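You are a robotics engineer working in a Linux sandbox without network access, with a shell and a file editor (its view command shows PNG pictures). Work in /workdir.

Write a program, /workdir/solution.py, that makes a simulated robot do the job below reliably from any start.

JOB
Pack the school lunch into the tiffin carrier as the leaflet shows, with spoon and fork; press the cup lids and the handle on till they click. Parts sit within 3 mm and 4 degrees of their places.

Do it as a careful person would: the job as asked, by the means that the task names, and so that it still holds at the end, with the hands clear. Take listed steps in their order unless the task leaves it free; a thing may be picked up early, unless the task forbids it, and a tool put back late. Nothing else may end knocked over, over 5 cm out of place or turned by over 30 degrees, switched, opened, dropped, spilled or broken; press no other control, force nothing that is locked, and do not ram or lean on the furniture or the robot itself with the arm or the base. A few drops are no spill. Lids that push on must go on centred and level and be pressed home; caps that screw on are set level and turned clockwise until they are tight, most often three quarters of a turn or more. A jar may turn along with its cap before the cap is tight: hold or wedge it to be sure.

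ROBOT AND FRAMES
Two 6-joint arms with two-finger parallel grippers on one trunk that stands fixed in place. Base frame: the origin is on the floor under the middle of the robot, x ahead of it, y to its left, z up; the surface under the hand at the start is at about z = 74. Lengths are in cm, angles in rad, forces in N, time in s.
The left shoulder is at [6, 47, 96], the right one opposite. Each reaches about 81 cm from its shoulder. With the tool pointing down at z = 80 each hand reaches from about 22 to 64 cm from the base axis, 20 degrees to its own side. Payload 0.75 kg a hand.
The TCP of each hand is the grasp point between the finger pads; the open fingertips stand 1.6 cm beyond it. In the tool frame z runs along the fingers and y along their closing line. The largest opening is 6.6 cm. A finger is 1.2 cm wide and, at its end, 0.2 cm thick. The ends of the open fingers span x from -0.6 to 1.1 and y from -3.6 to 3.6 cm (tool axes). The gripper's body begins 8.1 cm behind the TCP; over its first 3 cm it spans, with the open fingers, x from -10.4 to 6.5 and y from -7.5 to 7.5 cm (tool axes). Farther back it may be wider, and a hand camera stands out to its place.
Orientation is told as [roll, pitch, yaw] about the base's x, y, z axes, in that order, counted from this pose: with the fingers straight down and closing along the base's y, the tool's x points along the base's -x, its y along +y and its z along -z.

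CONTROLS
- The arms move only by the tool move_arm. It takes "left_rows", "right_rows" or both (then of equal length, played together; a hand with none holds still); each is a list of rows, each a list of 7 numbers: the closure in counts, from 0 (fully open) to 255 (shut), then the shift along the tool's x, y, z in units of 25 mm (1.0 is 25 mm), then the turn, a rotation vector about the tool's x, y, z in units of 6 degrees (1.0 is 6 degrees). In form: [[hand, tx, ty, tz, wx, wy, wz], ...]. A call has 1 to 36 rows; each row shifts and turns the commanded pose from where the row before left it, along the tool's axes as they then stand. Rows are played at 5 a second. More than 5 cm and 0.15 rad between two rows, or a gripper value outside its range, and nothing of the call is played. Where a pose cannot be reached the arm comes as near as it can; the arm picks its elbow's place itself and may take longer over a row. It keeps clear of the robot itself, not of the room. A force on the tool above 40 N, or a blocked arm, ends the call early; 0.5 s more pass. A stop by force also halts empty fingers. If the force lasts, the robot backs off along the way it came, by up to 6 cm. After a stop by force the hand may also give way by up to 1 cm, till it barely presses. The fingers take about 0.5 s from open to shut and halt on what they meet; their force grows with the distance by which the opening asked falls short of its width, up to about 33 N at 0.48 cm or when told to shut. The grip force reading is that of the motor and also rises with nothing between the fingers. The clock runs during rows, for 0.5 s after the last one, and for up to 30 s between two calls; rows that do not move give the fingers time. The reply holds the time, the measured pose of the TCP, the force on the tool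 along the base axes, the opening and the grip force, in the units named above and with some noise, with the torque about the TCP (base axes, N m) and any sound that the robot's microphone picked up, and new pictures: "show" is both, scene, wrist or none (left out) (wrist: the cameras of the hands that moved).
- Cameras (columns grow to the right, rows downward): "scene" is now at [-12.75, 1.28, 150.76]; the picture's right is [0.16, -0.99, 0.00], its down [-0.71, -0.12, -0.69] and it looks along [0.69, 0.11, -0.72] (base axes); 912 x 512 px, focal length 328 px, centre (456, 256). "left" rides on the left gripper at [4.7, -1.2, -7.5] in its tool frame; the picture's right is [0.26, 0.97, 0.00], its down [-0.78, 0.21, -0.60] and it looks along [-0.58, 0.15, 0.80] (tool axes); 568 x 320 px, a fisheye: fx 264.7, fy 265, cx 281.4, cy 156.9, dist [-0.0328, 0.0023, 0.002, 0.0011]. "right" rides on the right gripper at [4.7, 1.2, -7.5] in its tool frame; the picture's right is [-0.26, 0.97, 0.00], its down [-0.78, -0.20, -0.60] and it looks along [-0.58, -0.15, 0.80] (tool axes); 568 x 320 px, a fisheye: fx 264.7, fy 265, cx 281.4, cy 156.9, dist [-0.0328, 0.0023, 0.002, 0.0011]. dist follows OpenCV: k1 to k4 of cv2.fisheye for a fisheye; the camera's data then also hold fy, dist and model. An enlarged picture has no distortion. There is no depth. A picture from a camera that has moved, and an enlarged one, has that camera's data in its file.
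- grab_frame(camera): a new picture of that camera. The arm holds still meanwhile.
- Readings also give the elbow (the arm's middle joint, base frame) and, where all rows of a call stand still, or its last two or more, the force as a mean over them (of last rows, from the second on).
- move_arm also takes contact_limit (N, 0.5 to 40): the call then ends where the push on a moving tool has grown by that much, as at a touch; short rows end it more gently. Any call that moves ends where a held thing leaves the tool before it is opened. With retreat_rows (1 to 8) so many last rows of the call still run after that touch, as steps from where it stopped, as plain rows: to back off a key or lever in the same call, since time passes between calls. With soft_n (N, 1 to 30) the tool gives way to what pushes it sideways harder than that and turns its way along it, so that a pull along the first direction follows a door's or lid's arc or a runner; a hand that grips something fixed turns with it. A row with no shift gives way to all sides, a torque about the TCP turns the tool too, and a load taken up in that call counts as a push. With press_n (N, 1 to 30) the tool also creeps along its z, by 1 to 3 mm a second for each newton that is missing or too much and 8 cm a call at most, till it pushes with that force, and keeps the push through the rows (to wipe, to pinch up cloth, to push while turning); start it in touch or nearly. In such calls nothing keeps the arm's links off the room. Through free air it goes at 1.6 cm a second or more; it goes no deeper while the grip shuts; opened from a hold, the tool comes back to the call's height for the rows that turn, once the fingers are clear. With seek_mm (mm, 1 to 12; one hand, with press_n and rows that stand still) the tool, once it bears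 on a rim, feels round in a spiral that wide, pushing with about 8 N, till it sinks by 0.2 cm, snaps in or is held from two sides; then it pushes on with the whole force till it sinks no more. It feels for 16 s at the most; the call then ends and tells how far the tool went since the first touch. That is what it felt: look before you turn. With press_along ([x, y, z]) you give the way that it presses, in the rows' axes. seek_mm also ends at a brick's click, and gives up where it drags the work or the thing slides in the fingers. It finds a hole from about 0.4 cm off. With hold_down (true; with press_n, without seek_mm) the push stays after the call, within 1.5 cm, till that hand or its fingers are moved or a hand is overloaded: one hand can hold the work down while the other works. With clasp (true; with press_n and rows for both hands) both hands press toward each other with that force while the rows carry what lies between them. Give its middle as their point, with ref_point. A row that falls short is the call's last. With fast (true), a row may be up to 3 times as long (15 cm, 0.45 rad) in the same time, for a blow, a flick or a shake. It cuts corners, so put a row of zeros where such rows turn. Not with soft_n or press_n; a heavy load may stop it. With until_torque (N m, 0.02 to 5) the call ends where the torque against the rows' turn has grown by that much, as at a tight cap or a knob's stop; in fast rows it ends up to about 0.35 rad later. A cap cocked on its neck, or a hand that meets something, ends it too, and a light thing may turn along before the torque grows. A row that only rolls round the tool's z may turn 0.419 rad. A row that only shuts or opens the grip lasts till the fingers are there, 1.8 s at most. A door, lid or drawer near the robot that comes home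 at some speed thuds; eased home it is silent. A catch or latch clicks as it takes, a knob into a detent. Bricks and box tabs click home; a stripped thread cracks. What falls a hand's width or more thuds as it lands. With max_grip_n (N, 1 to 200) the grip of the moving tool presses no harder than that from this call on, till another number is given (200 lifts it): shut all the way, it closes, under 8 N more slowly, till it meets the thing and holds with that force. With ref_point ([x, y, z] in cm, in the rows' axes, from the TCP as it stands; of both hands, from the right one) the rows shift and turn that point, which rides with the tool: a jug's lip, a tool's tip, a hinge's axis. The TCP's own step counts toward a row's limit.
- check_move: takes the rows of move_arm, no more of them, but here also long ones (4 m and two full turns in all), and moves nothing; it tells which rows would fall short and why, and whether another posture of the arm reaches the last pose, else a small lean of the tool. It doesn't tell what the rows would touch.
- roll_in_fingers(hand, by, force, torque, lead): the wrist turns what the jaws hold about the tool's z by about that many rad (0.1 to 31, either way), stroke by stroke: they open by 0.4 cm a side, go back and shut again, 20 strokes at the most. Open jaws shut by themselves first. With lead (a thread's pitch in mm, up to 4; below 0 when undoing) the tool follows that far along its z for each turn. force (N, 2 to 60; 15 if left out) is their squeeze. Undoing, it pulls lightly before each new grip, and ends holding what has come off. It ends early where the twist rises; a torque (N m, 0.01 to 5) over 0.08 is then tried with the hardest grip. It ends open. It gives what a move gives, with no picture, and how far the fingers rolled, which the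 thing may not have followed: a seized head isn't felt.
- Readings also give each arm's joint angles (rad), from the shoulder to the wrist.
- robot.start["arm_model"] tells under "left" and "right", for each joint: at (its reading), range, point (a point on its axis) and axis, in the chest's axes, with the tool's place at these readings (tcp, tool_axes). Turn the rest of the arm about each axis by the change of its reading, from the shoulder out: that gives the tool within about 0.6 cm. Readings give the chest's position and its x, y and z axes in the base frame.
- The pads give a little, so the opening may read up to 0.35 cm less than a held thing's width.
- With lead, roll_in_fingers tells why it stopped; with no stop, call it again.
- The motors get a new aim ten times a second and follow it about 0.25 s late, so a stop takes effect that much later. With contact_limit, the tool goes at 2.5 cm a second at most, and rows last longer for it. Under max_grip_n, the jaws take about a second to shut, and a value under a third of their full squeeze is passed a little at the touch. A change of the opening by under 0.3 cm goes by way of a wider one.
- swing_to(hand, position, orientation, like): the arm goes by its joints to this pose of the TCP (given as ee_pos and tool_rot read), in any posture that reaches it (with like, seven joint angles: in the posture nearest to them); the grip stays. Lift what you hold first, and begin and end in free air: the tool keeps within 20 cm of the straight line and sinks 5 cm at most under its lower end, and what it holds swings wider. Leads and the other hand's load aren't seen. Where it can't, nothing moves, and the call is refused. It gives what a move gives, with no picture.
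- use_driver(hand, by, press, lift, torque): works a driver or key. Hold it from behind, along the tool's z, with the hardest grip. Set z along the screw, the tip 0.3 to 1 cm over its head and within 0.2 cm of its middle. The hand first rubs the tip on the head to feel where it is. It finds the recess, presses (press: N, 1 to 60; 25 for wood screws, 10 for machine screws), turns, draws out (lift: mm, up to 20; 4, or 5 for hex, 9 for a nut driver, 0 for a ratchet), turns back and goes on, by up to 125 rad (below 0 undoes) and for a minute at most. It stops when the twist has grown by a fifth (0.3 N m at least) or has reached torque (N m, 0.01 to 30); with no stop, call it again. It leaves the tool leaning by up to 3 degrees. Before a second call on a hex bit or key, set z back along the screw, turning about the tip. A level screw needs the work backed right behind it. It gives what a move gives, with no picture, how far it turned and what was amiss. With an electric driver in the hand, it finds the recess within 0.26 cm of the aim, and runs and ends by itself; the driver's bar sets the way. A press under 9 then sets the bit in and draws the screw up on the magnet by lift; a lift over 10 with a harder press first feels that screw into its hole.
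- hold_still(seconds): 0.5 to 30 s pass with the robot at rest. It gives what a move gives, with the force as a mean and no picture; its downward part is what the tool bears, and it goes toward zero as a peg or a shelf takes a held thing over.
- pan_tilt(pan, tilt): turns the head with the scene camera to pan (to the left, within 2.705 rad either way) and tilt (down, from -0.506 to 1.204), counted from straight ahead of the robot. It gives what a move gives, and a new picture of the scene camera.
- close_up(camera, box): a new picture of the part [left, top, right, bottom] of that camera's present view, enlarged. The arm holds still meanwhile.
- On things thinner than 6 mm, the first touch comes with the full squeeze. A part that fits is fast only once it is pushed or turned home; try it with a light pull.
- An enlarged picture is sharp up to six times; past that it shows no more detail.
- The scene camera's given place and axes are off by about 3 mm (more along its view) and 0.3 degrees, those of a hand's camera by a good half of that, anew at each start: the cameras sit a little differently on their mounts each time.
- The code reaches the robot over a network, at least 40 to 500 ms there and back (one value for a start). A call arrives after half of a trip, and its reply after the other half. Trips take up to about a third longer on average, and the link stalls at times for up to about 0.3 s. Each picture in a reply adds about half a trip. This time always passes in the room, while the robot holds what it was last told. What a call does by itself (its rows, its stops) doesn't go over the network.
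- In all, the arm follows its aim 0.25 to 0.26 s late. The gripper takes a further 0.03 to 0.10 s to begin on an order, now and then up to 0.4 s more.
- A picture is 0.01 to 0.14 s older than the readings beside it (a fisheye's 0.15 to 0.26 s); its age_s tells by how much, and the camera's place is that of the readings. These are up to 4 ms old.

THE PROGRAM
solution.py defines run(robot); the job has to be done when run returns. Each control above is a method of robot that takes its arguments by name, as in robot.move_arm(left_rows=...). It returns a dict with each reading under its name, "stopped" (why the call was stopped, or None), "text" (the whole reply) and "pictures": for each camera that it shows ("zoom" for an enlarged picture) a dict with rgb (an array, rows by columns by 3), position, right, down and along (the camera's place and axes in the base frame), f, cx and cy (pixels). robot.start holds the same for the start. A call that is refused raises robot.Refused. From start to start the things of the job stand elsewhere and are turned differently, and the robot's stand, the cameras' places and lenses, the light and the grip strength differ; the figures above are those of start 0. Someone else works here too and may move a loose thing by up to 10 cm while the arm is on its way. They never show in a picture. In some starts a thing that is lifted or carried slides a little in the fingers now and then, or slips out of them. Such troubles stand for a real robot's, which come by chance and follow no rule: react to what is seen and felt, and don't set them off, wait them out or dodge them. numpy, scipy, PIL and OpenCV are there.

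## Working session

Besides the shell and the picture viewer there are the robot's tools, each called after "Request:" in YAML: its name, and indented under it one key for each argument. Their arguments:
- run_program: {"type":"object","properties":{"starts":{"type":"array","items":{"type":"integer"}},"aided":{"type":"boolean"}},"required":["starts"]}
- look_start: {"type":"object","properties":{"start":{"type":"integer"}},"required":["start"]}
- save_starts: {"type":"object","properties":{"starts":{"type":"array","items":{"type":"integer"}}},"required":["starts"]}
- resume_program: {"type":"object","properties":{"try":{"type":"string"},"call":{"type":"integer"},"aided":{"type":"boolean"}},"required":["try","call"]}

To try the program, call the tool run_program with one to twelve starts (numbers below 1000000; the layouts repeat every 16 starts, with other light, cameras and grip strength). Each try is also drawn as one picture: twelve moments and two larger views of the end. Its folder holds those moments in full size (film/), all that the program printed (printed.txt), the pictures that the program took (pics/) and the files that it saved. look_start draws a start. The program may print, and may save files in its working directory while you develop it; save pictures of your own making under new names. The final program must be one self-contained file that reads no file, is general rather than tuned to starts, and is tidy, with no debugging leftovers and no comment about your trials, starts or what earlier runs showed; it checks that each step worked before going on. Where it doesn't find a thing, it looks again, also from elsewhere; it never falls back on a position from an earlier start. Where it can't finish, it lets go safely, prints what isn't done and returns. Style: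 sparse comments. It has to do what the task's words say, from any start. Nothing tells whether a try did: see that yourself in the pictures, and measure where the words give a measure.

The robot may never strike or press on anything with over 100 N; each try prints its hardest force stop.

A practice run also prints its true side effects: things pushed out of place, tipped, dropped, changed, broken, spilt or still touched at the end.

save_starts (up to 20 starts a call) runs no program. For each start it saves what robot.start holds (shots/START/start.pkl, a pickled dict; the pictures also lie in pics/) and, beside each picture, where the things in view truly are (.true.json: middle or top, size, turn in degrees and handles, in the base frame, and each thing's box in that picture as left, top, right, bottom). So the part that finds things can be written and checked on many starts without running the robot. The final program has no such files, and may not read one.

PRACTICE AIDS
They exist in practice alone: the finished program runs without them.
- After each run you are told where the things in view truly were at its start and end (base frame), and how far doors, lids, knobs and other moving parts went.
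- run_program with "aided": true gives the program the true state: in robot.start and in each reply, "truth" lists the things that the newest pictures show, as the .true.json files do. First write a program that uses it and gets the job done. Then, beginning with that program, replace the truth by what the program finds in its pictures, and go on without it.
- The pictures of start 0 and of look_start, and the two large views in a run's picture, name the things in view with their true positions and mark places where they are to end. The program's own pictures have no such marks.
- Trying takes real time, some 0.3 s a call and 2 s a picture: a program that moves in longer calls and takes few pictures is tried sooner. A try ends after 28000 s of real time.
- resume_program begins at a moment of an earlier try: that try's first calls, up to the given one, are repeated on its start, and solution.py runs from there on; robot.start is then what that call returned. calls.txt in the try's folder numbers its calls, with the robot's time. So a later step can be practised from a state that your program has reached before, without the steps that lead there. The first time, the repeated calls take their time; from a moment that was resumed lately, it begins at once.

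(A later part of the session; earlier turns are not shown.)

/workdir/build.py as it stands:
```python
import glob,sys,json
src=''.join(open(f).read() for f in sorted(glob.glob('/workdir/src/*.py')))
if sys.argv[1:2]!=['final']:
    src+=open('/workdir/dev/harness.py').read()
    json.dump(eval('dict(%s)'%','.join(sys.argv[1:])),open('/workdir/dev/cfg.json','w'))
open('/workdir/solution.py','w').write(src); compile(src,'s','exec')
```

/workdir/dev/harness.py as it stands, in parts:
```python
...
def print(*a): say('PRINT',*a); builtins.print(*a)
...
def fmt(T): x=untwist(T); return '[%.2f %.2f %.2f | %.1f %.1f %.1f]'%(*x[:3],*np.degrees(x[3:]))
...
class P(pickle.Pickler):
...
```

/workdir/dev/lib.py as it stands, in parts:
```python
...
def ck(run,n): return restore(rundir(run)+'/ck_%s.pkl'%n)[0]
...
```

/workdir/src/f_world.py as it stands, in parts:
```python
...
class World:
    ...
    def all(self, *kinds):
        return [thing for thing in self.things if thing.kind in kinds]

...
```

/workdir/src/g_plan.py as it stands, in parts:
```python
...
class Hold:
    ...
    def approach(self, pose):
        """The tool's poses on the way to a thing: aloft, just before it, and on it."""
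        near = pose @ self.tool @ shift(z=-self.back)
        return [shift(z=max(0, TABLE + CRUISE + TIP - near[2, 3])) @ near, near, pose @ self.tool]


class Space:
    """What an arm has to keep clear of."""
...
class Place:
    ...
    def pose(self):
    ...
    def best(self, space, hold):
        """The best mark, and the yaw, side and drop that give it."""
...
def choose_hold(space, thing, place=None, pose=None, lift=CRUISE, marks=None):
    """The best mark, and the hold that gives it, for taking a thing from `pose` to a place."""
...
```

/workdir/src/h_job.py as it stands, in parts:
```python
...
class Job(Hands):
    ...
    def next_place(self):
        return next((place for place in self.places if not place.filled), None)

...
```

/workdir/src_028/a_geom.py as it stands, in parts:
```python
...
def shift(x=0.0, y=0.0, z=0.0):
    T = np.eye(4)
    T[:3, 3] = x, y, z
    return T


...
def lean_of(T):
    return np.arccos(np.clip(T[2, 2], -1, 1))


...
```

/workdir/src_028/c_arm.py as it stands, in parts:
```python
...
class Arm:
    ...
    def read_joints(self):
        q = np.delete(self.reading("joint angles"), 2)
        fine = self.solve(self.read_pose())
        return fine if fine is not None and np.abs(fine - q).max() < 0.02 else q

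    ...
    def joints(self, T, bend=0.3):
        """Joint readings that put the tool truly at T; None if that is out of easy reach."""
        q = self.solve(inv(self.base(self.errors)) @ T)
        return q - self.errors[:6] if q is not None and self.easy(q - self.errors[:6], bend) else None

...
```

```bash
cd /workdir; diff src_027/h_job.py src/h_job.py | head -80; sed -n 464,476p runs/027_start45/log.txt | cut -c1-220; ls runs/027_start45/f053*.jpg
```

```text
164c164
<         about = self.footing(place)
---
>         about, place.astray = self.footing(place), np.zeros(2)
184c184
<         thing.pose = level(place.way(*way)[-1]) @ shift(z=-way[2])
---
>         thing.pose = place.rest(way[0])
191c191
<         entry = place.entry
---
>         entry, aside = place.entry, aside - place.astray
211a212,213
>             if entry.clicks and reached > entry.guide - 0.45:
>                 place.touch(arm.load, self.world.whole.eye)
215c217
<         if arm.load.kind in CUTLERY:
---
>         if entry.guide > 2:
223c225
<         elif descend(way[2] - 0.25 * (not way[2]), 0.5) > max(0.35, entry.guide - 0.35) and entry.guide:
---
>         elif descend(way[2] - 0.25 * (not way[2]), 0.5) > 0.6 * entry.guide > 0:
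253c255
<         """Free places on the table, the handiest first; for a spoon or fork, the free slots of the stand."""
---
>         """Free places on the table, the handiest first; for an upright spoon or fork, the free slots of the stand."""
256c258
<         if thing.kind in CUTLERY:
---
>         if thing.kind in CUTLERY and not thing.lies():
267,268c269,273
<         footprint, options = np.unique((shape.dots * [2, 2, 0]).round(), axis=0) / 2, []
<         for yaw in np.arange(0, 2 * np.pi / shape.turns, np.pi / 4) if shape.turns and turned else [yaw_of(thing.pose)]:
---
>         # A handle that was taken on its side is let go on the edge of its plate, and rights itself.
>         tilt = LIES[thing.kind] if thing.kind in CUTLERY else shift(z=0.5) @ turn(0, 0.35) if thing.lies() else np.eye(4)
>         footprint, options = np.unique((apply(tilt, shape.dots) * [2, 2, 0]).round(), axis=0) / 2, []
>         turns = 1 if thing.lies() else shape.turns
>         for yaw in np.arange(0, 2 * np.pi / turns, np.pi / 4) if turns and turned else [yaw_of(thing.pose)]:
275,277c280
<         # A handle that was taken on its side is let go on the edge of its plate, and rights itself.
<         tilt = shift(z=0.5) @ turn(0, 0.35) if thing.lies() else np.eye(4)
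<         return [Place(thing.kind, flat(x, y, yaw=yaw) @ tilt) for yaw, x, y in chosen[:30]]
---
>         return [Place(thing.kind, flat(x, y, yaw=yaw), tilt=tilt) for yaw, x, y in chosen[:30]]
298c301
<             onward = choose_hold(later, thing, place, stop.pose, marks=marks)[0] if place else -0.2 * tried
---
>             onward = choose_hold(later, thing, place, stop.rest(), marks=marks)[0] if place else -0.2 * tried
344c347
<            ("handle", None, (0, 0, 18.2), Entry(2.8, (), 1.5, clicks=True)),
---
>            ("handle", "lid", (0, 0, SHOULDER), Entry(2.7, (), 1.42, follows=0, clicks=True)),
432a436,438
>             afresh = place.kind == "handle" and (things[0].lies() or things[0].pose[2, 3] > TABLE + 5)
>             if afresh and self.relay(things[0], place):
>                 return
447,448d452
<             if thing.kind == "handle" and thing.lies() and self.relay(thing, place):
<                 return
480c484
<         if place.base:
---
>         if place.kind == "cup lid":
 530 1199.8 TRUTH frame [52.2, 22.0, 83.8] yaw 1.0 tilt 0.0 mine [52.44 21.97] 0.4 | handle [0. 0.] z[18.3 23.1] yaw 0 tilt 0 | lid [ 0.2 -0. ] z[15.4 18.2] yaw 134 tilt 0 | divided tin [ 0.2 -0.1] z[10.4 16. ] yaw -180 
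 530 1199.8 CHECKPOINT 530 done 15 cpu 294 02:21 MB 487
 530 1199.8 TAKE left spoon [35.88 -5.18 74.57] lean 15 w 0.5/2.3
 534 1213.4   fit f0534 cam [0.06 -0.02 -0.03 | 0.0 0.1 0.0] frame 0.63/19 [0.12 -0.04 -0.00 | 0.0 0.0 0.9] stand 0.79/91 [0.02 0.02 -0.01 | 0.0 -0.0 0.0] tray 0.00/0 [0.00 0.00 0.01 | 0.0 -0.0 0.0] spoon 0.36/98 [0.16 0
 535 1217.0   move z16.0 [-0.01 0.15 -0.56 | 0.3 0.0 0.1] F [-7.8, 16.7, -1.5]
 537 1217.0   fit f0537 cam [-0.00 0.00 0.02 | -0.0 0.0 -0.0] spoon 0.26/97 [-0.10 -0.10 0.00 | -0.3 0.6 0.0]
 537 1217.0 PRINT Trying again: the spoon is not where it was.
 539 1221.7   move z16.0 [0.02 0.15 -0.25 | 0.2 0.2 0.2] F [4.3, -12.5, 0.3]
 539 1221.7 TRUTH frame [52.2, 22.0, 83.8] yaw 1.0 tilt 0.0 mine [52.44 21.97] 0.4 | handle [0. 0.] z[18.3 23.1] yaw 0 tilt 0 | lid [ 0.2 -0. ] z[15.4 18.2] yaw 134 tilt 0 | divided tin [ 0.2 -0.1] z[10.4 16. ] yaw -180 
 539 1221.7 CHECKPOINT 539 done 15 cpu 296 02:22 MB 487
 540 1221.7 FIND spoon False [35.87 -5.01 74.61] -> [35.87 -5.01 74.61]
 542 1240.2 FIND spoon True [35.87 -5.01 74.61] -> [36.03 -5.16 74.61]
 542 1240.2 TAKE left spoon [36.03 -5.16 74.61] lean 30 w 0.5/2.3
runs/027_start45/f0530.jpg
runs/027_start45/f0534.jpg
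runs/027_start45/f0537.jpg
```

View /workdir/runs/027_start45/f0537.jpg

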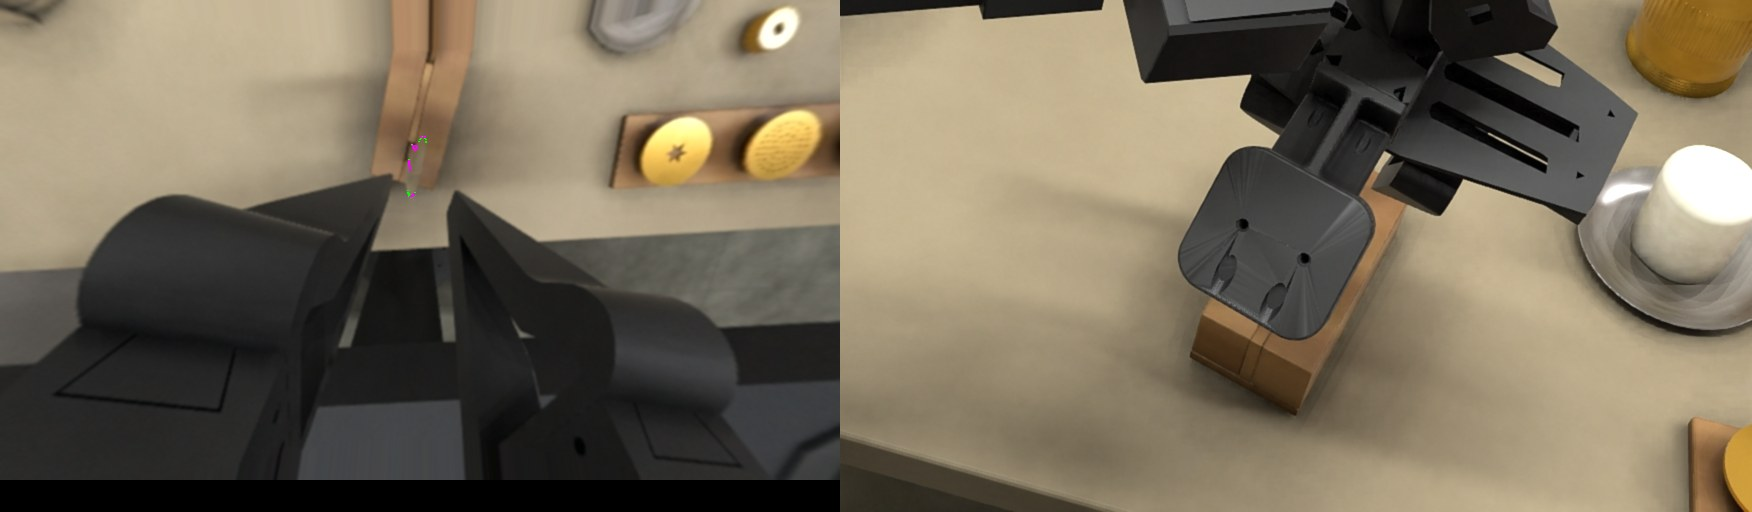

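```bash
cd /workdir/runs; for r in 025_* 026_* 027_*; do echo "$r: $(grep -A14 -E 'TAKE left (spoon|fork)' $r/log.txt | grep -E 'fit' | grep -v frame | grep -oE '(spoon|fork) [0-9.]+/[0-9]+' | tr '\n' ' ')"; done
```

```text
025_start10: 
025_start13: 
025_start14: 
025_start15: spoon 0.65/125 spoon 0.74/122 fork 0.62/160 fork 0.68/151 
025_start2: spoon 0.61/193 spoon 0.64/182 fork 0.16/185 
025_start5: spoon 0.66/139 spoon 0.59/181 fork 0.72/184 fork 0.91/164 
026_start17: 
026_start18: 
026_start21: 
026_start22: 
026_start24: 
026_start29: 
027_start33: 
027_start34: spoon 0.63/147 spoon 0.76/136 fork 0.68/176 fork 0.71/142 
027_start35: spoon 0.62/151 spoon 0.82/149 fork 0.81/52 fork 0.80/40 
027_start38: spoon 0.66/140 spoon 0.78/144 fork 0.53/154 fork 0.84/135 
027_start40: 
027_start45: spoon 0.26/97 spoon 0.54/85 spoon 0.69/110 
```

```bash
cd /workdir; python3 build.py cpu=4000 "drop={'57.8':['spoon','fork'],'55.1':['spoon','fork'],'60.4':['handle','fork'],'57.1':['fork'],'58.4':['fork']}"
```

```text
(no output)
```

Request:
run_program:
  starts: [49,50,53,54,56,61]
  aided: true

```text
start 49: the program ran to its end; ended at 1513 s after 796 calls; force stops 0; side effects: none; picture: runs/028_start49/film.png
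truly, at the start (base frame, cm): tiffin carrier frame middle [52.9, 22.5, 83.8], turned -90.0 degrees; noodle tin middle [57.8, 38.8, 76.8], turned 85.0 degrees; plain tin middle [58.9, 55.3, 76.8], turned 63.0 degrees; divided tin middle [57.9, 5.5, 76.8], turned 110.0 degrees; tiffin carrier lid middle [58.0, -11.4, 75.4], turned 94.0 degrees; boiled egg half middle [32.4, 29.3, 75.0], turned -40.0 degrees; boiled egg half middle [41.7, 30.6, 75.0], turned 130.0 degrees; sweet rice fritter middle [35.5, 60.1, 75.4], turned -78.0 degrees; sweet rice fritter middle [29.1, 46.6, 75.4], turned 128.0 degrees; sweet rice fritter middle [45.5, 59.2, 75.4], turned -29.0 degrees; sweet rice fritter middle [42.7, 23.8, 75.4], turned -112.0 degrees; stew cup middle [37.7, 4.9, 75.5], turned 55.0 degrees; sauce cup middle [40.6, 16.8, 75.5], turned 106.0 degrees; tiffin spoon middle [31.7, -7.3, 81.1], turned -99.0 degrees; tiffin fork middle [38.1, -8.4, 81.1], turned -99.0 degrees; carrier handle middle [62.5, 22.2, 76.4], turned 81.0 degrees
truly, at the end (base frame, cm): tiffin carrier frame middle [52.7, 22.5, 83.8], turned -90.0 degrees; noodle tin middle [52.7, 22.5, 77.2], turned -25.0 degrees; plain tin middle [52.8, 22.5, 82.2], turned -18.0 degrees; divided tin middle [52.8, 22.5, 87.2], turned 92.0 degrees; tiffin carrier lid middle [52.7, 22.5, 90.8], turned 125.0 degrees; tiffin spoon middle [52.7, 30.4, 89.0], turned -90.0 degrees; tiffin fork middle [52.8, 14.8, 89.0], turned -90.0 degrees; carrier handle middle [52.7, 22.5, 94.7], turned 90.0 degrees; fine-holed die middle [34.4, -33.9, 76.3], turned 90.0 degrees; threaded spindle middle [34.4, -50.0, 79.6], turned 90.0 degrees; wide-holed die middle [34.4, -42.1, 76.3], turned 90.0 degrees; star die middle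 [34.4, -25.7, 76.3], turned 90.0 degrees; wooden die board middle [34.4, -37.5, 75.8], turned -90.0 degrees; brass thumb nut middle [42.4, -31.5, 74.7], turned 90.0 degrees; rice dough roll middle [46.0, -22.0, 77.1], turned 90.0 degrees; three-legged press stand middle [53.9, -37.5, 78.7], turned -90.0 degrees
Trying again: dropped on purpose.
Trying again: dropped on purpose.
Trying again: the fingers met something at the fork.
left: []

start 50: the program ran to its end; ended at 1288 s after 616 calls; force stops 0; side effects: tiffin fork is still touched; picture: runs/028_start50/film.png
truly, at the start (base frame, cm): tiffin carrier frame middle [52.9, 22.5, 83.8], turned -90.0 degrees; noodle tin middle [55.1, 38.8, 76.8], turned 94.0 degrees; plain tin middle [57.8, 54.4, 76.8], turned 83.0 degrees; divided tin middle [56.4, 6.0, 76.8], turned 104.0 degrees; tiffin carrier lid middle [59.3, -10.5, 75.4], turned 102.0 degrees; boiled egg half middle [34.5, 38.4, 75.3], turned -90.0 degrees; boiled egg half middle [35.9, 48.8, 75.3], turned -148.0 degrees; sweet rice fritter middle [31.1, 25.8, 75.4], turned -62.0 degrees; sweet rice fritter middle [29.2, 42.3, 75.6], turned 97.0 degrees; sweet rice fritter middle [32.7, 60.1, 75.4], turned -64.0 degrees; sweet rice fritter middle [63.2, 20.8, 75.4], turned -119.0 degrees; stew cup middle [42.6, 10.4, 75.5], turned 68.0 degrees; sauce cup middle [43.8, -0.3, 75.5], turned 78.0 degrees; tiffin spoon middle [35.0, -11.7, 81.1], turned -88.0 degrees; tiffin fork middle [41.4, -11.6, 81.1], turned -88.0 degrees; carrier handle middle [41.7, 22.0, 76.4], turned -100.0 degrees
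truly, at the end (base frame, cm): tiffin carrier frame middle [53.0, 22.5, 83.8], turned -90.0 degrees; noodle tin middle [53.1, 22.5, 77.2], turned 177.0 degrees; plain tin middle [53.2, 22.5, 82.2], turned -3.0 degrees; divided tin middle [53.2, 22.5, 87.2], turned 88.0 degrees; tiffin carrier lid middle [53.2, 22.6, 90.8], turned 162.0 degrees; tiffin spoon middle [53.1, 30.3, 89.0], turned -89.0 degrees; tiffin fork middle [47.0, -12.6, 81.6], turned -89.0 degrees; carrier handle middle [53.0, 22.5, 94.7], turned 90.0 degrees; wooden cutlery block middle [38.0, -11.4, 75.8], turned -88.0 degrees; rice dough roll middle [45.9, -22.2, 77.1], turned 90.0 degrees; small steel saucer middle [45.9, -22.0, 74.5], turned 90.0 degrees; brass press barrel middle [57.9, -22.5, 78.5], turned 90.0 degrees; star die middle [34.4, -25.7, 76.3], turned 90.0 degrees; brass thumb nut middle [42.4, -31.5, 74.7], turned 90.0 degrees; fine-holed die middle [34.4, -33.9, 76.3], turned 90.0 degrees; three-legged press stand middle [53.9, -37.5, 78.7], turned -90.0 degrees
Trying again: something has been moved.
Trying again: dropped on purpose.
Trying again: dropped on purpose.
Trying again: the fork sits badly in the fingers.
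Stopping: there is no room to set the fork down
The right hand is not clear: there is no room to set the fork down.
left: ['fork']

start 53: the program ran to its end; ended at 1137 s after 553 calls; force stops 0; side effects: tiffin spoon is still touched; picture: runs/028_start53/film.png
truly, at the start (base frame, cm): tiffin carrier frame middle [57.6, 27.2, 83.8], turned 175.0 degrees; noodle tin middle [57.9, 43.5, 76.8], turned -84.0 degrees; plain tin middle [60.1, 59.4, 76.8], turned 1.0 degrees; divided tin middle [55.6, 11.2, 76.8], turned 114.0 degrees; tiffin carrier lid middle [52.7, -4.5, 75.4], turned 95.0 degrees; boiled egg half middle [36.4, 58.3, 75.3], turned -5.0 degrees; boiled egg half middle [39.3, 51.2, 75.3], turned 98.0 degrees; sweet rice fritter middle [29.2, 57.5, 75.6], turned 84.0 degrees; sweet rice fritter middle [34.2, 27.3, 75.4], turned -70.0 degrees; sweet rice fritter middle [31.5, 35.3, 75.4], turned -62.0 degrees; sweet rice fritter middle [48.1, 42.5, 75.4], turned 95.0 degrees; stew cup middle [40.9, 18.9, 75.5], turned 89.0 degrees; sauce cup middle [43.6, 6.4, 75.5], turned 90.0 degrees; tiffin spoon middle [35.7, -2.4, 81.1], turned -104.0 degrees; tiffin fork middle [41.9, -4.0, 81.1], turned -104.0 degrees; carrier handle middle [43.2, 30.6, 76.4], turned -63.0 degrees
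truly, at the end (base frame, cm): tiffin carrier frame middle [57.7, 27.1, 83.8], turned 176.0 degrees; noodle tin middle [57.6, 27.1, 77.2], turned -99.0 degrees; plain tin middle [57.6, 27.1, 82.2], turned -44.0 degrees; divided tin middle [57.6, 27.1, 87.2], turned 177.0 degrees; tiffin carrier lid middle [57.7, 27.0, 90.8], turned 92.0 degrees; tiffin spoon middle [36.2, -2.3, 84.7], turned 76.0 degrees; tiffin fork middle [42.5, -0.3, 81.1], turned -63.0 degrees; carrier handle middle [57.7, 27.1, 94.7], turned -4.0 degrees; wooden cutlery block middle [39.1, -1.6, 75.8], turned -63.0 degrees; rice dough roll middle [45.9, -17.0, 77.1], turned 90.0 degrees; star die middle [34.4, -20.7, 76.3], turned 90.0 degrees; small steel saucer middle [45.9, -17.0, 74.5], turned 90.0 degrees; threaded spindle middle [34.4, -45.0, 79.6], turned 90.0 degrees; brass press barrel middle [57.9, -17.5, 78.5], turned 90.0 degrees; wide-holed die middle [34.4, -37.1, 76.3], turned 90.0 degrees; brass thumb nut middle [42.4, -26.5, 74.7], turned 90.0 degrees
Trying again: something has been moved.
Trying again: the left arm was stopped: stopped in row 8 (left hand): the held thing left the tool; the commanded pose is now the measured one.
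Trying again: the cup lid can't be brought to where it should go.
Trying again: a straight move is out of reach.
Trying again: the stand is not where it was.
Stopping: there is no room to set the spoon down
The left hand is not clear: there is no room to set the spoon down.
left: ['spoon', 'fork']

start 54: the program ran to its end; ended at 1327 s after 701 calls; force stops 0; side effects: none; picture: runs/028_start54/film.png
truly, at the start (base frame, cm): tiffin carrier frame middle [53.6, 23.1, 83.8], turned -88.0 degrees; noodle tin middle [60.4, 39.5, 76.8], turned 90.0 degrees; plain tin middle [52.9, 53.4, 76.8], turned 91.0 degrees; divided tin middle [57.9, 5.5, 76.8], turned 110.0 degrees; tiffin carrier lid middle [52.4, -9.0, 75.4], turned 90.0 degrees; boiled egg half middle [41.1, 10.2, 75.0], turned 168.0 degrees; boiled egg half middle [37.2, 38.0, 75.3], turned -179.0 degrees; sweet rice fritter middle [32.0, 25.1, 75.4], turned -6.0 degrees; sweet rice fritter middle [38.7, 44.6, 75.8], turned 49.0 degrees; sweet rice fritter middle [32.6, 60.4, 75.4], turned -36.0 degrees; sweet rice fritter middle [39.0, 51.7, 75.8], turned -73.0 degrees; stew cup middle [45.9, 2.7, 75.5], turned 66.0 degrees; sauce cup middle [33.4, -16.2, 75.5], turned -153.0 degrees; tiffin spoon middle [34.2, -8.2, 81.1], turned -90.0 degrees; tiffin fork middle [40.6, -8.2, 81.1], turned -90.0 degrees; carrier handle middle [39.6, 23.1, 76.4], turned -84.0 degrees
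truly, at the end (base frame, cm): tiffin carrier frame middle [53.6, 23.1, 83.8], turned -88.0 degrees; noodle tin middle [53.7, 23.0, 77.2], turned 60.0 degrees; plain tin middle [53.7, 23.0, 82.2], turned 15.0 degrees; divided tin middle [53.7, 23.0, 87.2], turned 94.0 degrees; tiffin carrier lid middle [53.7, 23.1, 90.8], turned 134.0 degrees; tiffin spoon middle [53.4, 30.6, 89.0], turned -88.0 degrees; tiffin fork middle [54.0, 15.3, 89.0], turned -88.0 degrees; carrier handle middle [53.6, 23.1, 94.7], turned 93.0 degrees; fine-holed die middle [34.4, -33.9, 76.3], turned 90.0 degrees; threaded spindle middle [34.4, -50.0, 79.6], turned 90.0 degrees; wide-holed die middle [34.4, -42.1, 76.3], turned 90.0 degrees; star die middle [34.4, -25.7, 76.3], turned 90.0 degrees; wooden die board middle [34.4, -37.5, 75.8], turned -90.0 degrees; brass thumb nut middle [42.4, -31.5, 74.7], turned 90.0 degrees; rice dough roll middle [45.9, -22.0, 77.1], turned 90.0 degrees; three-legged press stand middle [53.9, -37.5, 78.7], turned -90.0 degrees
Trying again: something has been moved.
Trying again: dropped on purpose.
Trying again: dropped on purpose.
Trying again: the fork has slid in the fingers.
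left: []

start 56: the program ran to its end; ended at 1340 s after 631 calls; force stops 0; side effects: none; picture: runs/028_start56/film.png
truly, at the start (base frame, cm): tiffin carrier frame middle [50.7, 22.1, 83.8], turned 6.0 degrees; noodle tin middle [57.1, 39.4, 76.8], turned 97.0 degrees; plain tin middle [56.1, 54.3, 76.8], turned 96.0 degrees; divided tin middle [61.2, 6.7, 76.8], turned 101.0 degrees; tiffin carrier lid middle [52.7, -9.2, 75.4], turned 89.0 degrees; boiled egg half middle [37.8, 27.0, 75.0], turned 108.0 degrees; boiled egg half middle [35.8, 36.7, 75.3], turned 130.0 degrees; sweet rice fritter middle [41.4, 60.2, 75.4], turned -141.0 degrees; sweet rice fritter middle [46.9, 38.8, 75.4], turned -102.0 degrees; sweet rice fritter middle [33.7, 45.7, 75.8], turned 143.0 degrees; sweet rice fritter middle [30.7, 28.9, 75.4], turned 103.0 degrees; stew cup middle [44.4, 8.5, 75.5], turned 98.0 degrees; sauce cup middle [34.5, -14.8, 75.5], turned 72.0 degrees; tiffin spoon middle [35.6, -8.0, 81.1], turned -91.0 degrees; tiffin fork middle [42.0, -8.1, 81.1], turned -91.0 degrees; carrier handle middle [33.5, 19.2, 76.4], turned -9.0 degrees
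truly, at the end (base frame, cm): tiffin carrier frame middle [58.7, 22.1, 83.8], turned 5.0 degrees; noodle tin middle [58.7, 22.0, 77.2], turned 61.0 degrees; plain tin middle [58.7, 22.0, 82.2], turned 149.0 degrees; divided tin middle [58.6, 22.1, 87.2], turned -175.0 degrees; tiffin carrier lid middle [58.6, 22.0, 90.8], turned 144.0 degrees; tiffin spoon middle [51.1, 21.5, 89.0], turned 5.0 degrees; tiffin fork middle [70.1, 19.9, 74.1], turned -174.0 degrees; carrier handle middle [58.7, 22.1, 94.7], turned -175.0 degrees; fine-holed die middle [34.4, -33.9, 76.3], turned 90.0 degrees; threaded spindle middle [34.4, -50.0, 79.6], turned 90.0 degrees; wide-holed die middle [34.4, -42.1, 76.3], turned 90.0 degrees; star die middle [34.4, -25.7, 76.3], turned 90.0 degrees; wooden die board middle [34.4, -37.5, 75.8], turned -90.0 degrees; brass thumb nut middle [42.4, -31.5, 74.7], turned 90.0 degrees; rice dough roll middle [45.9, -22.0, 77.1], turned 90.0 degrees; three-legged press stand middle [53.8, -37.5, 78.7], turned -90.0 degrees
Trying again: something has been moved.
Trying again: dropped on purpose.
Stopping: the fork is out of reach
left: ['fork']

start 61: the program ran to its end; ended at 1729 s after 806 calls; force stops 0; side effects: none; picture: runs/028_start61/film.png
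truly, at the start (base frame, cm): tiffin carrier frame middle [52.2, 22.0, 83.8], turned 1.0 degrees; noodle tin middle [58.4, 37.2, 76.8], turned 110.0 degrees; plain tin middle [55.4, 54.1, 76.8], turned 93.0 degrees; divided tin middle [59.7, 6.3, 76.8], turned 115.0 degrees; tiffin carrier lid middle [59.8, -10.8, 75.4], turned 84.0 degrees; boiled egg half middle [36.6, 60.5, 75.0], turned 47.0 degrees; boiled egg half middle [39.0, 45.4, 75.3], turned -180.0 degrees; sweet rice fritter middle [29.2, 59.6, 75.4], turned -48.0 degrees; sweet rice fritter middle [28.7, 45.8, 75.4], turned 88.0 degrees; sweet rice fritter middle [32.8, 52.0, 75.8], turned -94.0 degrees; sweet rice fritter middle [34.1, 38.0, 75.8], turned -138.0 degrees; stew cup middle [29.4, 23.9, 75.5], turned 93.0 degrees; sauce cup middle [46.2, 11.2, 75.5], turned 89.0 degrees; tiffin spoon middle [35.7, -5.2, 81.1], turned -107.0 degrees; tiffin fork middle [41.8, -7.2, 81.1], turned -107.0 degrees; carrier handle middle [36.5, 24.3, 76.4], turned -81.0 degrees
truly, at the end (base frame, cm): tiffin carrier frame middle [52.4, 21.9, 83.8], turned -1.0 degrees; noodle tin middle [52.5, 21.9, 77.2], turned 100.0 degrees; plain tin middle [52.5, 22.0, 82.2], turned 64.0 degrees; divided tin middle [52.5, 22.0, 87.2], turned 179.0 degrees; tiffin carrier lid middle [52.4, 22.0, 90.8], turned 133.0 degrees; tiffin spoon middle [45.0, 22.1, 89.0], turned 179.0 degrees; tiffin fork middle [37.4, -12.0, 76.4], turned -117.0 degrees; carrier handle middle [52.4, 21.9, 94.7], turned 0.0 degrees; fine-holed die middle [34.4, -33.9, 76.3], turned 90.0 degrees; threaded spindle middle [34.4, -50.0, 79.6], turned 90.0 degrees; wide-holed die middle [34.4, -42.1, 76.3], turned 90.0 degrees; star die middle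 [34.4, -25.7, 76.3], turned 90.0 degrees; wooden die board middle [34.4, -37.5, 75.8], turned -90.0 degrees; brass thumb nut middle [42.4, -31.5, 74.7], turned 90.0 degrees; rice dough roll middle [45.9, -22.0, 77.1], turned 90.0 degrees; three-legged press stand middle [53.9, -37.5, 78.7], turned -90.0 degrees
Trying again: something has been moved.
Trying again: the cup lid has slid in the fingers.
Trying again: dropped on purpose.
Trying again: the fork is not where it was.
Trying again: the fork is not where it was.
Trying again: the fork is not where it was.
Trying again: the fork is not where it was.
Trying again: the fork is not where it was.
Trying again: the fork is not where it was.
Trying again: the fork is not where it was.
Trying again: the fork is not where it was.
Trying again: the fork is not where it was.
Stopping: the fork does not get to its place
left: ['fork']
```

```bash
cd /workdir/runs/028_start53; n=$(grep -n "TAKE left spoon" log.txt | head -1 | cut -d: -f1); tail -n +$((n-2)) log.txt | cut -c1-330; grep -E "PRINT|FIND" log.txt | cut -c1-200
```

```text
 537 1102.2 TRUTH frame [57.7, 27.1, 83.8] yaw 176.0 tilt 0.0 mine [58.1  27.12] -3.9 | handle [0. 0.] z[18.3 23.1] yaw 0 tilt 0 | lid [ 0.01 -0.1 ] z[15.4 18.2] yaw 96 tilt 0 | divided tin [-0.1  -0.01] z[10.4 16. ] yaw -179 tilt 0 | fritter [ 2.06 -2.16] z[11.2 14.1] yaw -135 tilt 0 | fritter [2.15 2.16] z[11.2 14.1] yaw -169 
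 537 1102.2 CHECKPOINT 537 done 15 cpu 455 03:56 MB 502
 537 1102.2 TAKE left spoon [36.   -2.34 74.58] lean 0 w 0.5/2.3
 541 1114.6   fit f0541 cam [0.08 0.04 -0.06 | 0.0 0.1 0.0] frame 0.92/24 [-0.19 -0.07 -0.00 | 0.0 -0.0 -0.5] stand 0.79/105 [0.00 -0.04 -0.00 | 0.0 -0.0 0.5] tray 0.00/0 [0.00 0.00 0.00 | 0.0 -0.0 0.0] spoon 0.56/146 [0.21 0.16 0.00 | 1.9 -1.8 -0.0] fork 0.00/0 [-0.07 0.02 0.01 | -0.1 2.6 -0.2]
 542 1117.6   move z16.2 [0.07 0.01 -0.14 | 0.1 0.0 0.1] F [-8.1, 12.3, -1.7]
 544 1117.6   fit f0544 cam [-0.00 -0.08 -0.01 | 0.0 0.1 0.0] spoon 0.49/167 [0.08 -0.20 0.05 | -0.2 -0.4 0.4]
 544 1117.6   settle True 0 [0.14 -0.05 -0.06 | 0.5 -0.2 0.4]
 545 1120.6   move z13.0 [0.02 0.13 0.08 | 0.0 -0.1 0.1] F [7.3, -12.0, -1.6]
 547 1122.8   settle True 2 [-0.01 0.05 0.11 | -0.1 0.0 -0.2]
 548 1124.5   shut 0.39 29.6
 548 1124.5 PRINT Trying again: a straight move is out of reach.
 548 1124.5 TRUTH frame [57.7, 27.1, 83.8] yaw 176.0 tilt 0.0 mine [58.1  27.12] -3.9 | handle [0. 0.] z[18.3 23.1] yaw 0 tilt 0 | lid [ 0.01 -0.1 ] z[15.4 18.2] yaw 96 tilt 0 | divided tin [-0.1  -0.01] z[10.4 16. ] yaw -179 tilt 0 | fritter [ 2.06 -2.16] z[11.2 14.1] yaw -135 tilt 0 | fritter [2.15 2.16] z[11.2 14.1] yaw -169 
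 548 1124.5 CHECKPOINT 548 done 15 cpu 458 03:56 MB 502
 548 1124.5 PUT spoon [36.04 -2.31 74.6 ] way 3.14 () 0
 551 1132.2   fit f0551 cam [0.10 -0.11 -0.03 | 0.1 0.2 0.1] spoon 0.38/207 [-0.25 -0.09 -0.16 | 1.2 -1.2 -0.0] stand 0.06/140 [-0.05 0.16 0.00 | -0.0 0.0 -2.3]
 551 1132.2   fit f0551 cam [-0.09 -0.09 -0.02 | 0.1 -0.0 -0.0] spoon 0.73/208 [0.15 0.07 -0.57 | 4.9 2.1 -0.0] stand 0.08/138 [-0.17 -0.32 0.00 | 0.0 -0.0 -5.3]
 551 1132.2   fit f0551 cam [-0.10 -0.06 -0.00 | 0.0 -0.0 -0.0] spoon 0.73/211 [-0.01 0.04 -0.02 | 0.2 0.0 -0.0] stand 0.12/128 [-0.39 -1.22 0.00 | 0.0 0.0 9.4]
 551 1132.2 PRINT Trying again: the stand is not where it was.
 551 1132.2 TRUTH frame [57.7, 27.1, 83.8] yaw 176.0 tilt 0.0 mine [58.1  27.12] -3.9 | handle [0. 0.] z[18.3 23.1] yaw 0 tilt 0 | lid [ 0.01 -0.1 ] z[15.4 18.2] yaw 96 tilt 0 | divided tin [-0.1  -0.01] z[10.4 16. ] yaw -179 tilt 0 | fritter [ 2.06 -2.16] z[11.2 14.1] yaw -135 tilt 0 | fritter [2.15 2.16] z[11.2 14.1] yaw -169 
 551 1132.2 CHECKPOINT 551 done 15 cpu 460 03:56 MB 502
 552 1132.2 FIND stand True [38.92 -3.24 74.  ] -> [39.42 -1.7  74.  ]
 552 1132.2 PRINT Stopping: there is no room to set the spoon down
 552 1132.2 PRINT The left hand is not clear: there is no room to set the spoon down.
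 552 1132.2 PRINT left: ['spoon', 'fork']
 553 1132.2 TRUTH frame [57.7, 27.1, 83.8] yaw 176.0 tilt 0.0 mine [58.1  27.12] -3.9 | handle [0. 0.] z[18.3 23.1] yaw 0 tilt 0 | lid [ 0.01 -0.1 ] z[15.4 18.2] yaw 96 tilt 0 | divided tin [-0.1  -0.01] z[10.4 16. ] yaw -179 tilt 0 | fritter [ 2.06 -2.16] z[11.2 14.1] yaw -135 tilt 0 | fritter [2.15 2.16] z[11.2 14.1] yaw -169 
  55  162.2 FIND fritter True [48.49 42.54 74.  ] -> [50.55 34.71 74.  ]
  55  162.2 PRINT Trying again: something has been moved.
 148  341.7 PRINT Trying again: the left arm was stopped: stopped in row 8 (left hand): the held thing left the tool; the commanded pose is now the measured one.
 152  345.2 FIND sauce cup True [43.87  6.37 80.64] -> [45.24  7.54 74.  ]
 222  484.2 PRINT Trying again: the cup lid can't be brought to where it should go.
 548 1124.5 PRINT Trying again: a straight move is out of reach.
 551 1132.2 PRINT Trying again: the stand is not where it was.
 552 1132.2 FIND stand True [38.92 -3.24 74.  ] -> [39.42 -1.7  74.  ]
 552 1132.2 PRINT Stopping: there is no room to set the spoon down
 552 1132.2 PRINT The left hand is not clear: there is no room to set the spoon down.
 552 1132.2 PRINT left: ['spoon', 'fork']
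```

```bash
cd /workdir/dev; cat > t99.py <<'E'
from t97 import *
J=ck('028_start53',537); W=J.world; L=J.left; t=W.all('spoon')[0]; P=J.next_place()
print(L.upper,L.fore,L.hand,L.crook)
for give in (0,.13):
    S=Space(W,L,[t],give=give); m,h=choose_hold(S,t,P)
    print(give,m,h and (h.grip.z,np.degrees(np.pi-lean_of(h.tool)),h.width))
    if h:
        for T in h.approach(t.pose)+[shift(z=6.5)@t.pose@h.tool]: print(L.joints(T,.05))
        print(P.best(S,h))
J2=ck('028_start53',548); L=J2.left; print('grip',fmt(L.grip@L.hold.tool),fmt(L.load.pose),fmt(t.pose)); print(L.read_joints(),fmt(L.nudge))
for z in range(7): print(L.joints(shift(z=z)@L.pose(),.02))
print(J2.next_place().best(Space(J2.world,L,give=.15),L.hold))
for g in (0,.13,.15):
    print(g,J2.next_place().best(Space(J2.world,L,give=g),h))
E
export OMP_NUM_THREADS=1 OPENBLAS_NUM_THREADS=1; python3 t99.py
```

```text
30.58825591628264 29.99748822818337 19.973705214606525 0.19586870943316867
0 -0.564418003981284 (11.6, np.float64(0.0), np.float64(0.5))
[ 1.07  0.91  0.66 -0.03  1.56 -2.31]
[ 1.07  0.91  0.66 -0.03  1.56 -2.31]
[ 1.06  0.92  0.75 -0.03  1.46 -2.31]
[ 1.06  0.93  0.51 -0.03  1.69 -2.32]
(np.float64(-0.3453665037316622), (np.float64(3.141592653589793), (-1.8, 0, 0.4), 0))
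0.13 -0.4205590322788164 (11.6, np.float64(14.999999999999982), np.float64(0.5))
[ 1.14  0.72  1.05 -0.25  1.21  0.97]
[ 1.14  0.72  1.05 -0.25  1.21  0.97]
[ 1.13  0.76  1.07 -0.25  1.14  0.97]
[ 1.13  0.72  0.93 -0.24  1.32  0.93]
(np.float64(-0.2829640556157641), (np.float64(0.0), (-1.8, 0, 0.4), 0))
grip [0.01 0.03 -0.09 | 0.1 0.1 -0.3] [36.11 -2.08 74.63 | 3.1 -3.1 75.9] [36.00 -2.34 74.58 | 0.2 -2.4 75.6]
[ 1.06  1.03  0.54 -0.03  1.61 -2.31] [0.14 -0.31 -0.01 | -0.1 -0.0 0.0]
[ 1.06  1.03  0.54 -0.03  1.61 -2.31]
[ 1.06  1.03  0.5  -0.03  1.64 -2.31]
[ 1.06  1.04  0.45 -0.03  1.69 -2.32]
[ 1.06  1.06  0.38 -0.03  1.74 -2.32]
None
None
None
(np.float64(-0.20210602571791417), (np.float64(3.141592653589793), (-1.8, 0, 0.4), 0))
0 (np.float64(-0.46656068390844224), (np.float64(0.0), (-1.8, 0, 0.4), 0))
0.13 (np.float64(-0.2829512640099659), (np.float64(0.0), (-1.8, 0, 0.4), 0))
0.15 (np.float64(-0.26485716631010264), (np.float64(0.0), (-1.8, 0, 0.4), 0))
```

```bash
cd /workdir/runs; for s in 50 61; do echo == $s; n=$(grep -n "DROP fork" 028_start$s/log.txt | head -1 | cut -d: -f1); tail -n +$((n-1)) 028_start$s/log.txt | grep -v TRUTH | cut -c1-250 | head -34; done
```

```text
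== 50
 595 1211.2   grip off [-0.12 -0.05 -0.10 | -1.1 -0.0 1.6] gap 1.98
 598 1217.2 DROP fork [45.3  -5.53 94.73]
 598 1217.2 PRINT Trying again: dropped on purpose.
 598 1217.2 CHECKPOINT 598 done 16 cpu 499 03:57 MB 509
 599 1217.2 FIND fork True [45.27 -5.39 82.13] -> [45.37 -6.57 74.13]
 600 1252.5 TAKE right fork [45.37 -6.57 74.13] lean 90 w 1.1/1.7
 604 1257.8   fit f0604 cam [0.10 -0.02 0.13 | -0.1 0.2 0.0] frame 0.67/303 [0.01 0.00 -0.00 | 0.0 -0.0 -0.7] stand 0.99/183 [-0.00 0.02 -0.01 | 0.0 0.0 0.2] tray 1.00/130 [-0.02 -0.02 -0.00 | -0.0 0.0 -0.3] fork 0.50/214 [-0.09 -0.02 0.00 | -0.0 -0.
 605 1260.8   move z4.9 [-0.13 0.07 -0.09 | -0.2 0.1 0.3] F [1.7, -0.5, 3.6]
 607 1260.8   fit f0607 cam [0.07 -0.01 -0.01 | 0.0 0.0 0.1] fork 0.56/212 [0.07 0.01 0.00 | 0.0 0.0 -0.9]
 608 1262.6   settle True 1 [-0.07 0.05 -0.06 | -0.2 -0.3 -0.2]
 609 1264.7   move z1.7 [0.05 0.09 0.11 | -0.1 -0.3 0.2] F [-0.4, -0.8, 2.6]
 609 1264.7   settle True 0 [0.05 0.09 0.11 | -0.1 -0.3 0.2]
 610 1265.9   move z1.4 [-0.04 0.04 -0.19 | 0.1 0.2 0.0] F [-6.1, -6.9, 5.8]
 611 1267.6   shut 1.01 22.2
 612 1269.8   move z8.2 [0.17 0.05 0.54 | 0.2 -0.2 -0.3] F [1.0, 0.2, -4.0]
 614 1269.8   fit f0614 cam [0.08 -0.02 -0.00 | 0.0 0.1 -0.0] fork 0.91/103 [0.26 -0.12 -0.01 | 0.3 3.3 -0.0]
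 614 1269.8   fit f0614 cam [0.04 0.00 -0.02 | 0.0 0.0 0.0] fork 0.83/104 [0.30 0.02 -0.01 | 0.2 4.5 -0.0]
 614 1269.8   grip off [0.23 0.08 -0.71 | 0.6 -7.8 -0.7] gap 1.01
 614 1269.8 PRINT Trying again: the fork sits badly in the fingers.
 615 1272.1   move z8.2 [-0.02 -0.01 0.15 | 0.2 -0.1 0.2] F [0.1, 0.9, -4.4]
 615 1272.1 PRINT Stopping: there is no room to set the fork down
 615 1272.1 PRINT The right hand is not clear: there is no room to set the fork down.
 615 1272.1 PRINT left: ['fork']
== 61
 704 1318.0 REPLY move_arm None heard: thud, thud
 705 1319.6 DROP fork [ 44.77   3.1  121.55]
 705 1319.6 PRINT Trying again: dropped on purpose.
 705 1319.6 CHECKPOINT 705 done 16 cpu 444 04:01 MB 493
 706 1319.6 FIND fork True [ 40.82  -2.64 110.7 ] -> [43.12 -7.75 74.13]
 707 1354.0 TAKE right fork [43.12 -7.75 74.13] lean 100 w 1.1/2.9
 711 1358.8   fit f0711 cam [-0.13 -0.01 0.03 | 0.0 -0.1 -0.2] frame 0.66/181 [-0.07 0.10 -0.00 | 0.0 -0.0 1.0] stand 0.82/109 [-0.00 0.06 -0.01 | -0.0 -0.0 0.2] tray 1.00/130 [0.01 -0.01 -0.00 | -0.0 -0.0 -0.0] fork 0.53/218 [-0.01 -0.05 0.00 | -0.0
 712 1361.6   move z4.9 [-0.08 0.06 -0.05 | -0.1 0.1 0.3] F [0.9, 0.2, 2.5]
 714 1361.6   fit f0714 cam [-0.10 0.03 0.00 | -0.0 -0.1 -0.0] fork 0.28/194 [0.03 -0.10 0.00 | 0.0 0.0 -0.6]
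 714 1361.6 PRINT Trying again: the fork is not where it was.
 716 1365.3   move z8.1 [0.06 0.10 0.29 | 0.2 -0.2 0.1] F [1.0, 0.9, -4.4]
 717 1368.9 CHECKPOINT 717 done 16 cpu 486 04:03 MB 493
 718 1368.9 FIND fork True [43.11 -7.8  74.13] -> [43.07 -7.82 74.13]
 718 1368.9 TAKE right fork [43.07 -7.82 74.13] lean 100 w 1.1/2.9
 722 1403.5   fit f0722 cam [-0.14 -0.01 0.04 | 0.0 -0.1 -0.2] frame 0.66/179 [0.00 0.07 0.00 | -0.0 -0.0 0.6] stand 0.80/106 [0.00 -0.01 -0.00 | -0.0 -0.0 -0.0] tray 1.00/130 [0.00 0.00 0.00 | 0.0 0.0 0.0] fork 0.52/218 [-0.02 -0.04 0.00 | -0.0 0.0 
 723 1406.4   move z4.9 [-0.13 -0.01 -0.04 | -0.2 0.1 -0.0] F [1.2, 1.0, 2.4]
 725 1406.4   fit f0725 cam [-0.13 0.03 0.01 | -0.0 -0.1 0.0] fork 0.28/199 [0.07 -0.14 0.00 | 0.0 0.0 -0.7]
 725 1406.4 PRINT Trying again: the fork is not where it was.
 727 1410.1   move z8.1 [0.01 0.12 0.38 | 0.1 -0.2 0.3] F [1.2, 1.5, -4.4]
 728 1413.8 CHECKPOINT 728 done 16 cpu 525 04:05 MB 493
 729 1413.8 FIND fork True [43.05 -7.86 74.13] -> [43.15 -7.72 74.13]
 729 1413.8 TAKE right fork [43.15 -7.72 74.13] lean 100 w 1.1/2.9
 733 1448.4   fit f0733 cam [-0.15 0.01 0.05 | -0.0 -0.1 -0.2] frame 0.70/178 [0.01 0.01 0.00 | -0.0 -0.0 0.1] stand 0.81/107 [0.02 -0.00 -0.00 | -0.0 -0.0 0.0] tray 1.00/130 [-0.00 -0.00 -0.00 | -0.0 -0.0 0.0] fork 0.53/215 [-0.03 -0.02 0.00 | -0.0 
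 734 1451.2   move z4.9 [-0.02 0.03 0.05 | 0.0 -0.2 -0.2] F [1.3, 1.4, 2.5]
 736 1451.2   fit f0736 cam [-0.11 0.02 0.01 | -0.0 -0.1 -0.0] fork 0.27/194 [0.15 -0.20 0.00 | -0.0 0.0 -1.5]
 736 1451.2 PRINT Trying again: the fork is not where it was.
 738 1454.9   move z8.1 [0.09 0.05 0.31 | 0.1 -0.2 0.1] F [0.0, -0.4, -4.3]
 739 1458.6 CHECKPOINT 739 done 16 cpu 566 04:07 MB 493
 740 1458.6 FIND fork True [43.12 -7.74 74.13] -> [43.1  -7.78 74.13]
 740 1458.6 TAKE right fork [43.1  -7.78 74.13] lean 100 w 1.1/2.9
 744 1493.2   fit f0744 cam [-0.15 0.01 0.04 | -0.0 -0.1 -0.2] frame 0.71/178 [-0.00 -0.00 -0.00 | -0.0 -0.0 0.0] stand 0.82/107 [-0.02 0.01 0.00 | 0.0 0.0 -0.0] tray 1.00/130 [-0.00 0.00 0.00 | 0.0 0.0 0.0] fork 0.52/215 [-0.00 -0.05 0.00 | -0.0 0.0
 745 1496.0   move z4.9 [-0.06 -0.09 -0.05 | -0.5 0.3 -0.3] F [1.5, 0.0, 2.9]
 747 1496.0   fit f0747 cam [-0.11 0.03 -0.00 | -0.0 -0.1 -0.1] fork 0.32/199 [0.13 -0.17 0.00 | -0.0 0.0 -1.3]
 747 1496.0 PRINT Trying again: the fork is not where it was.
```

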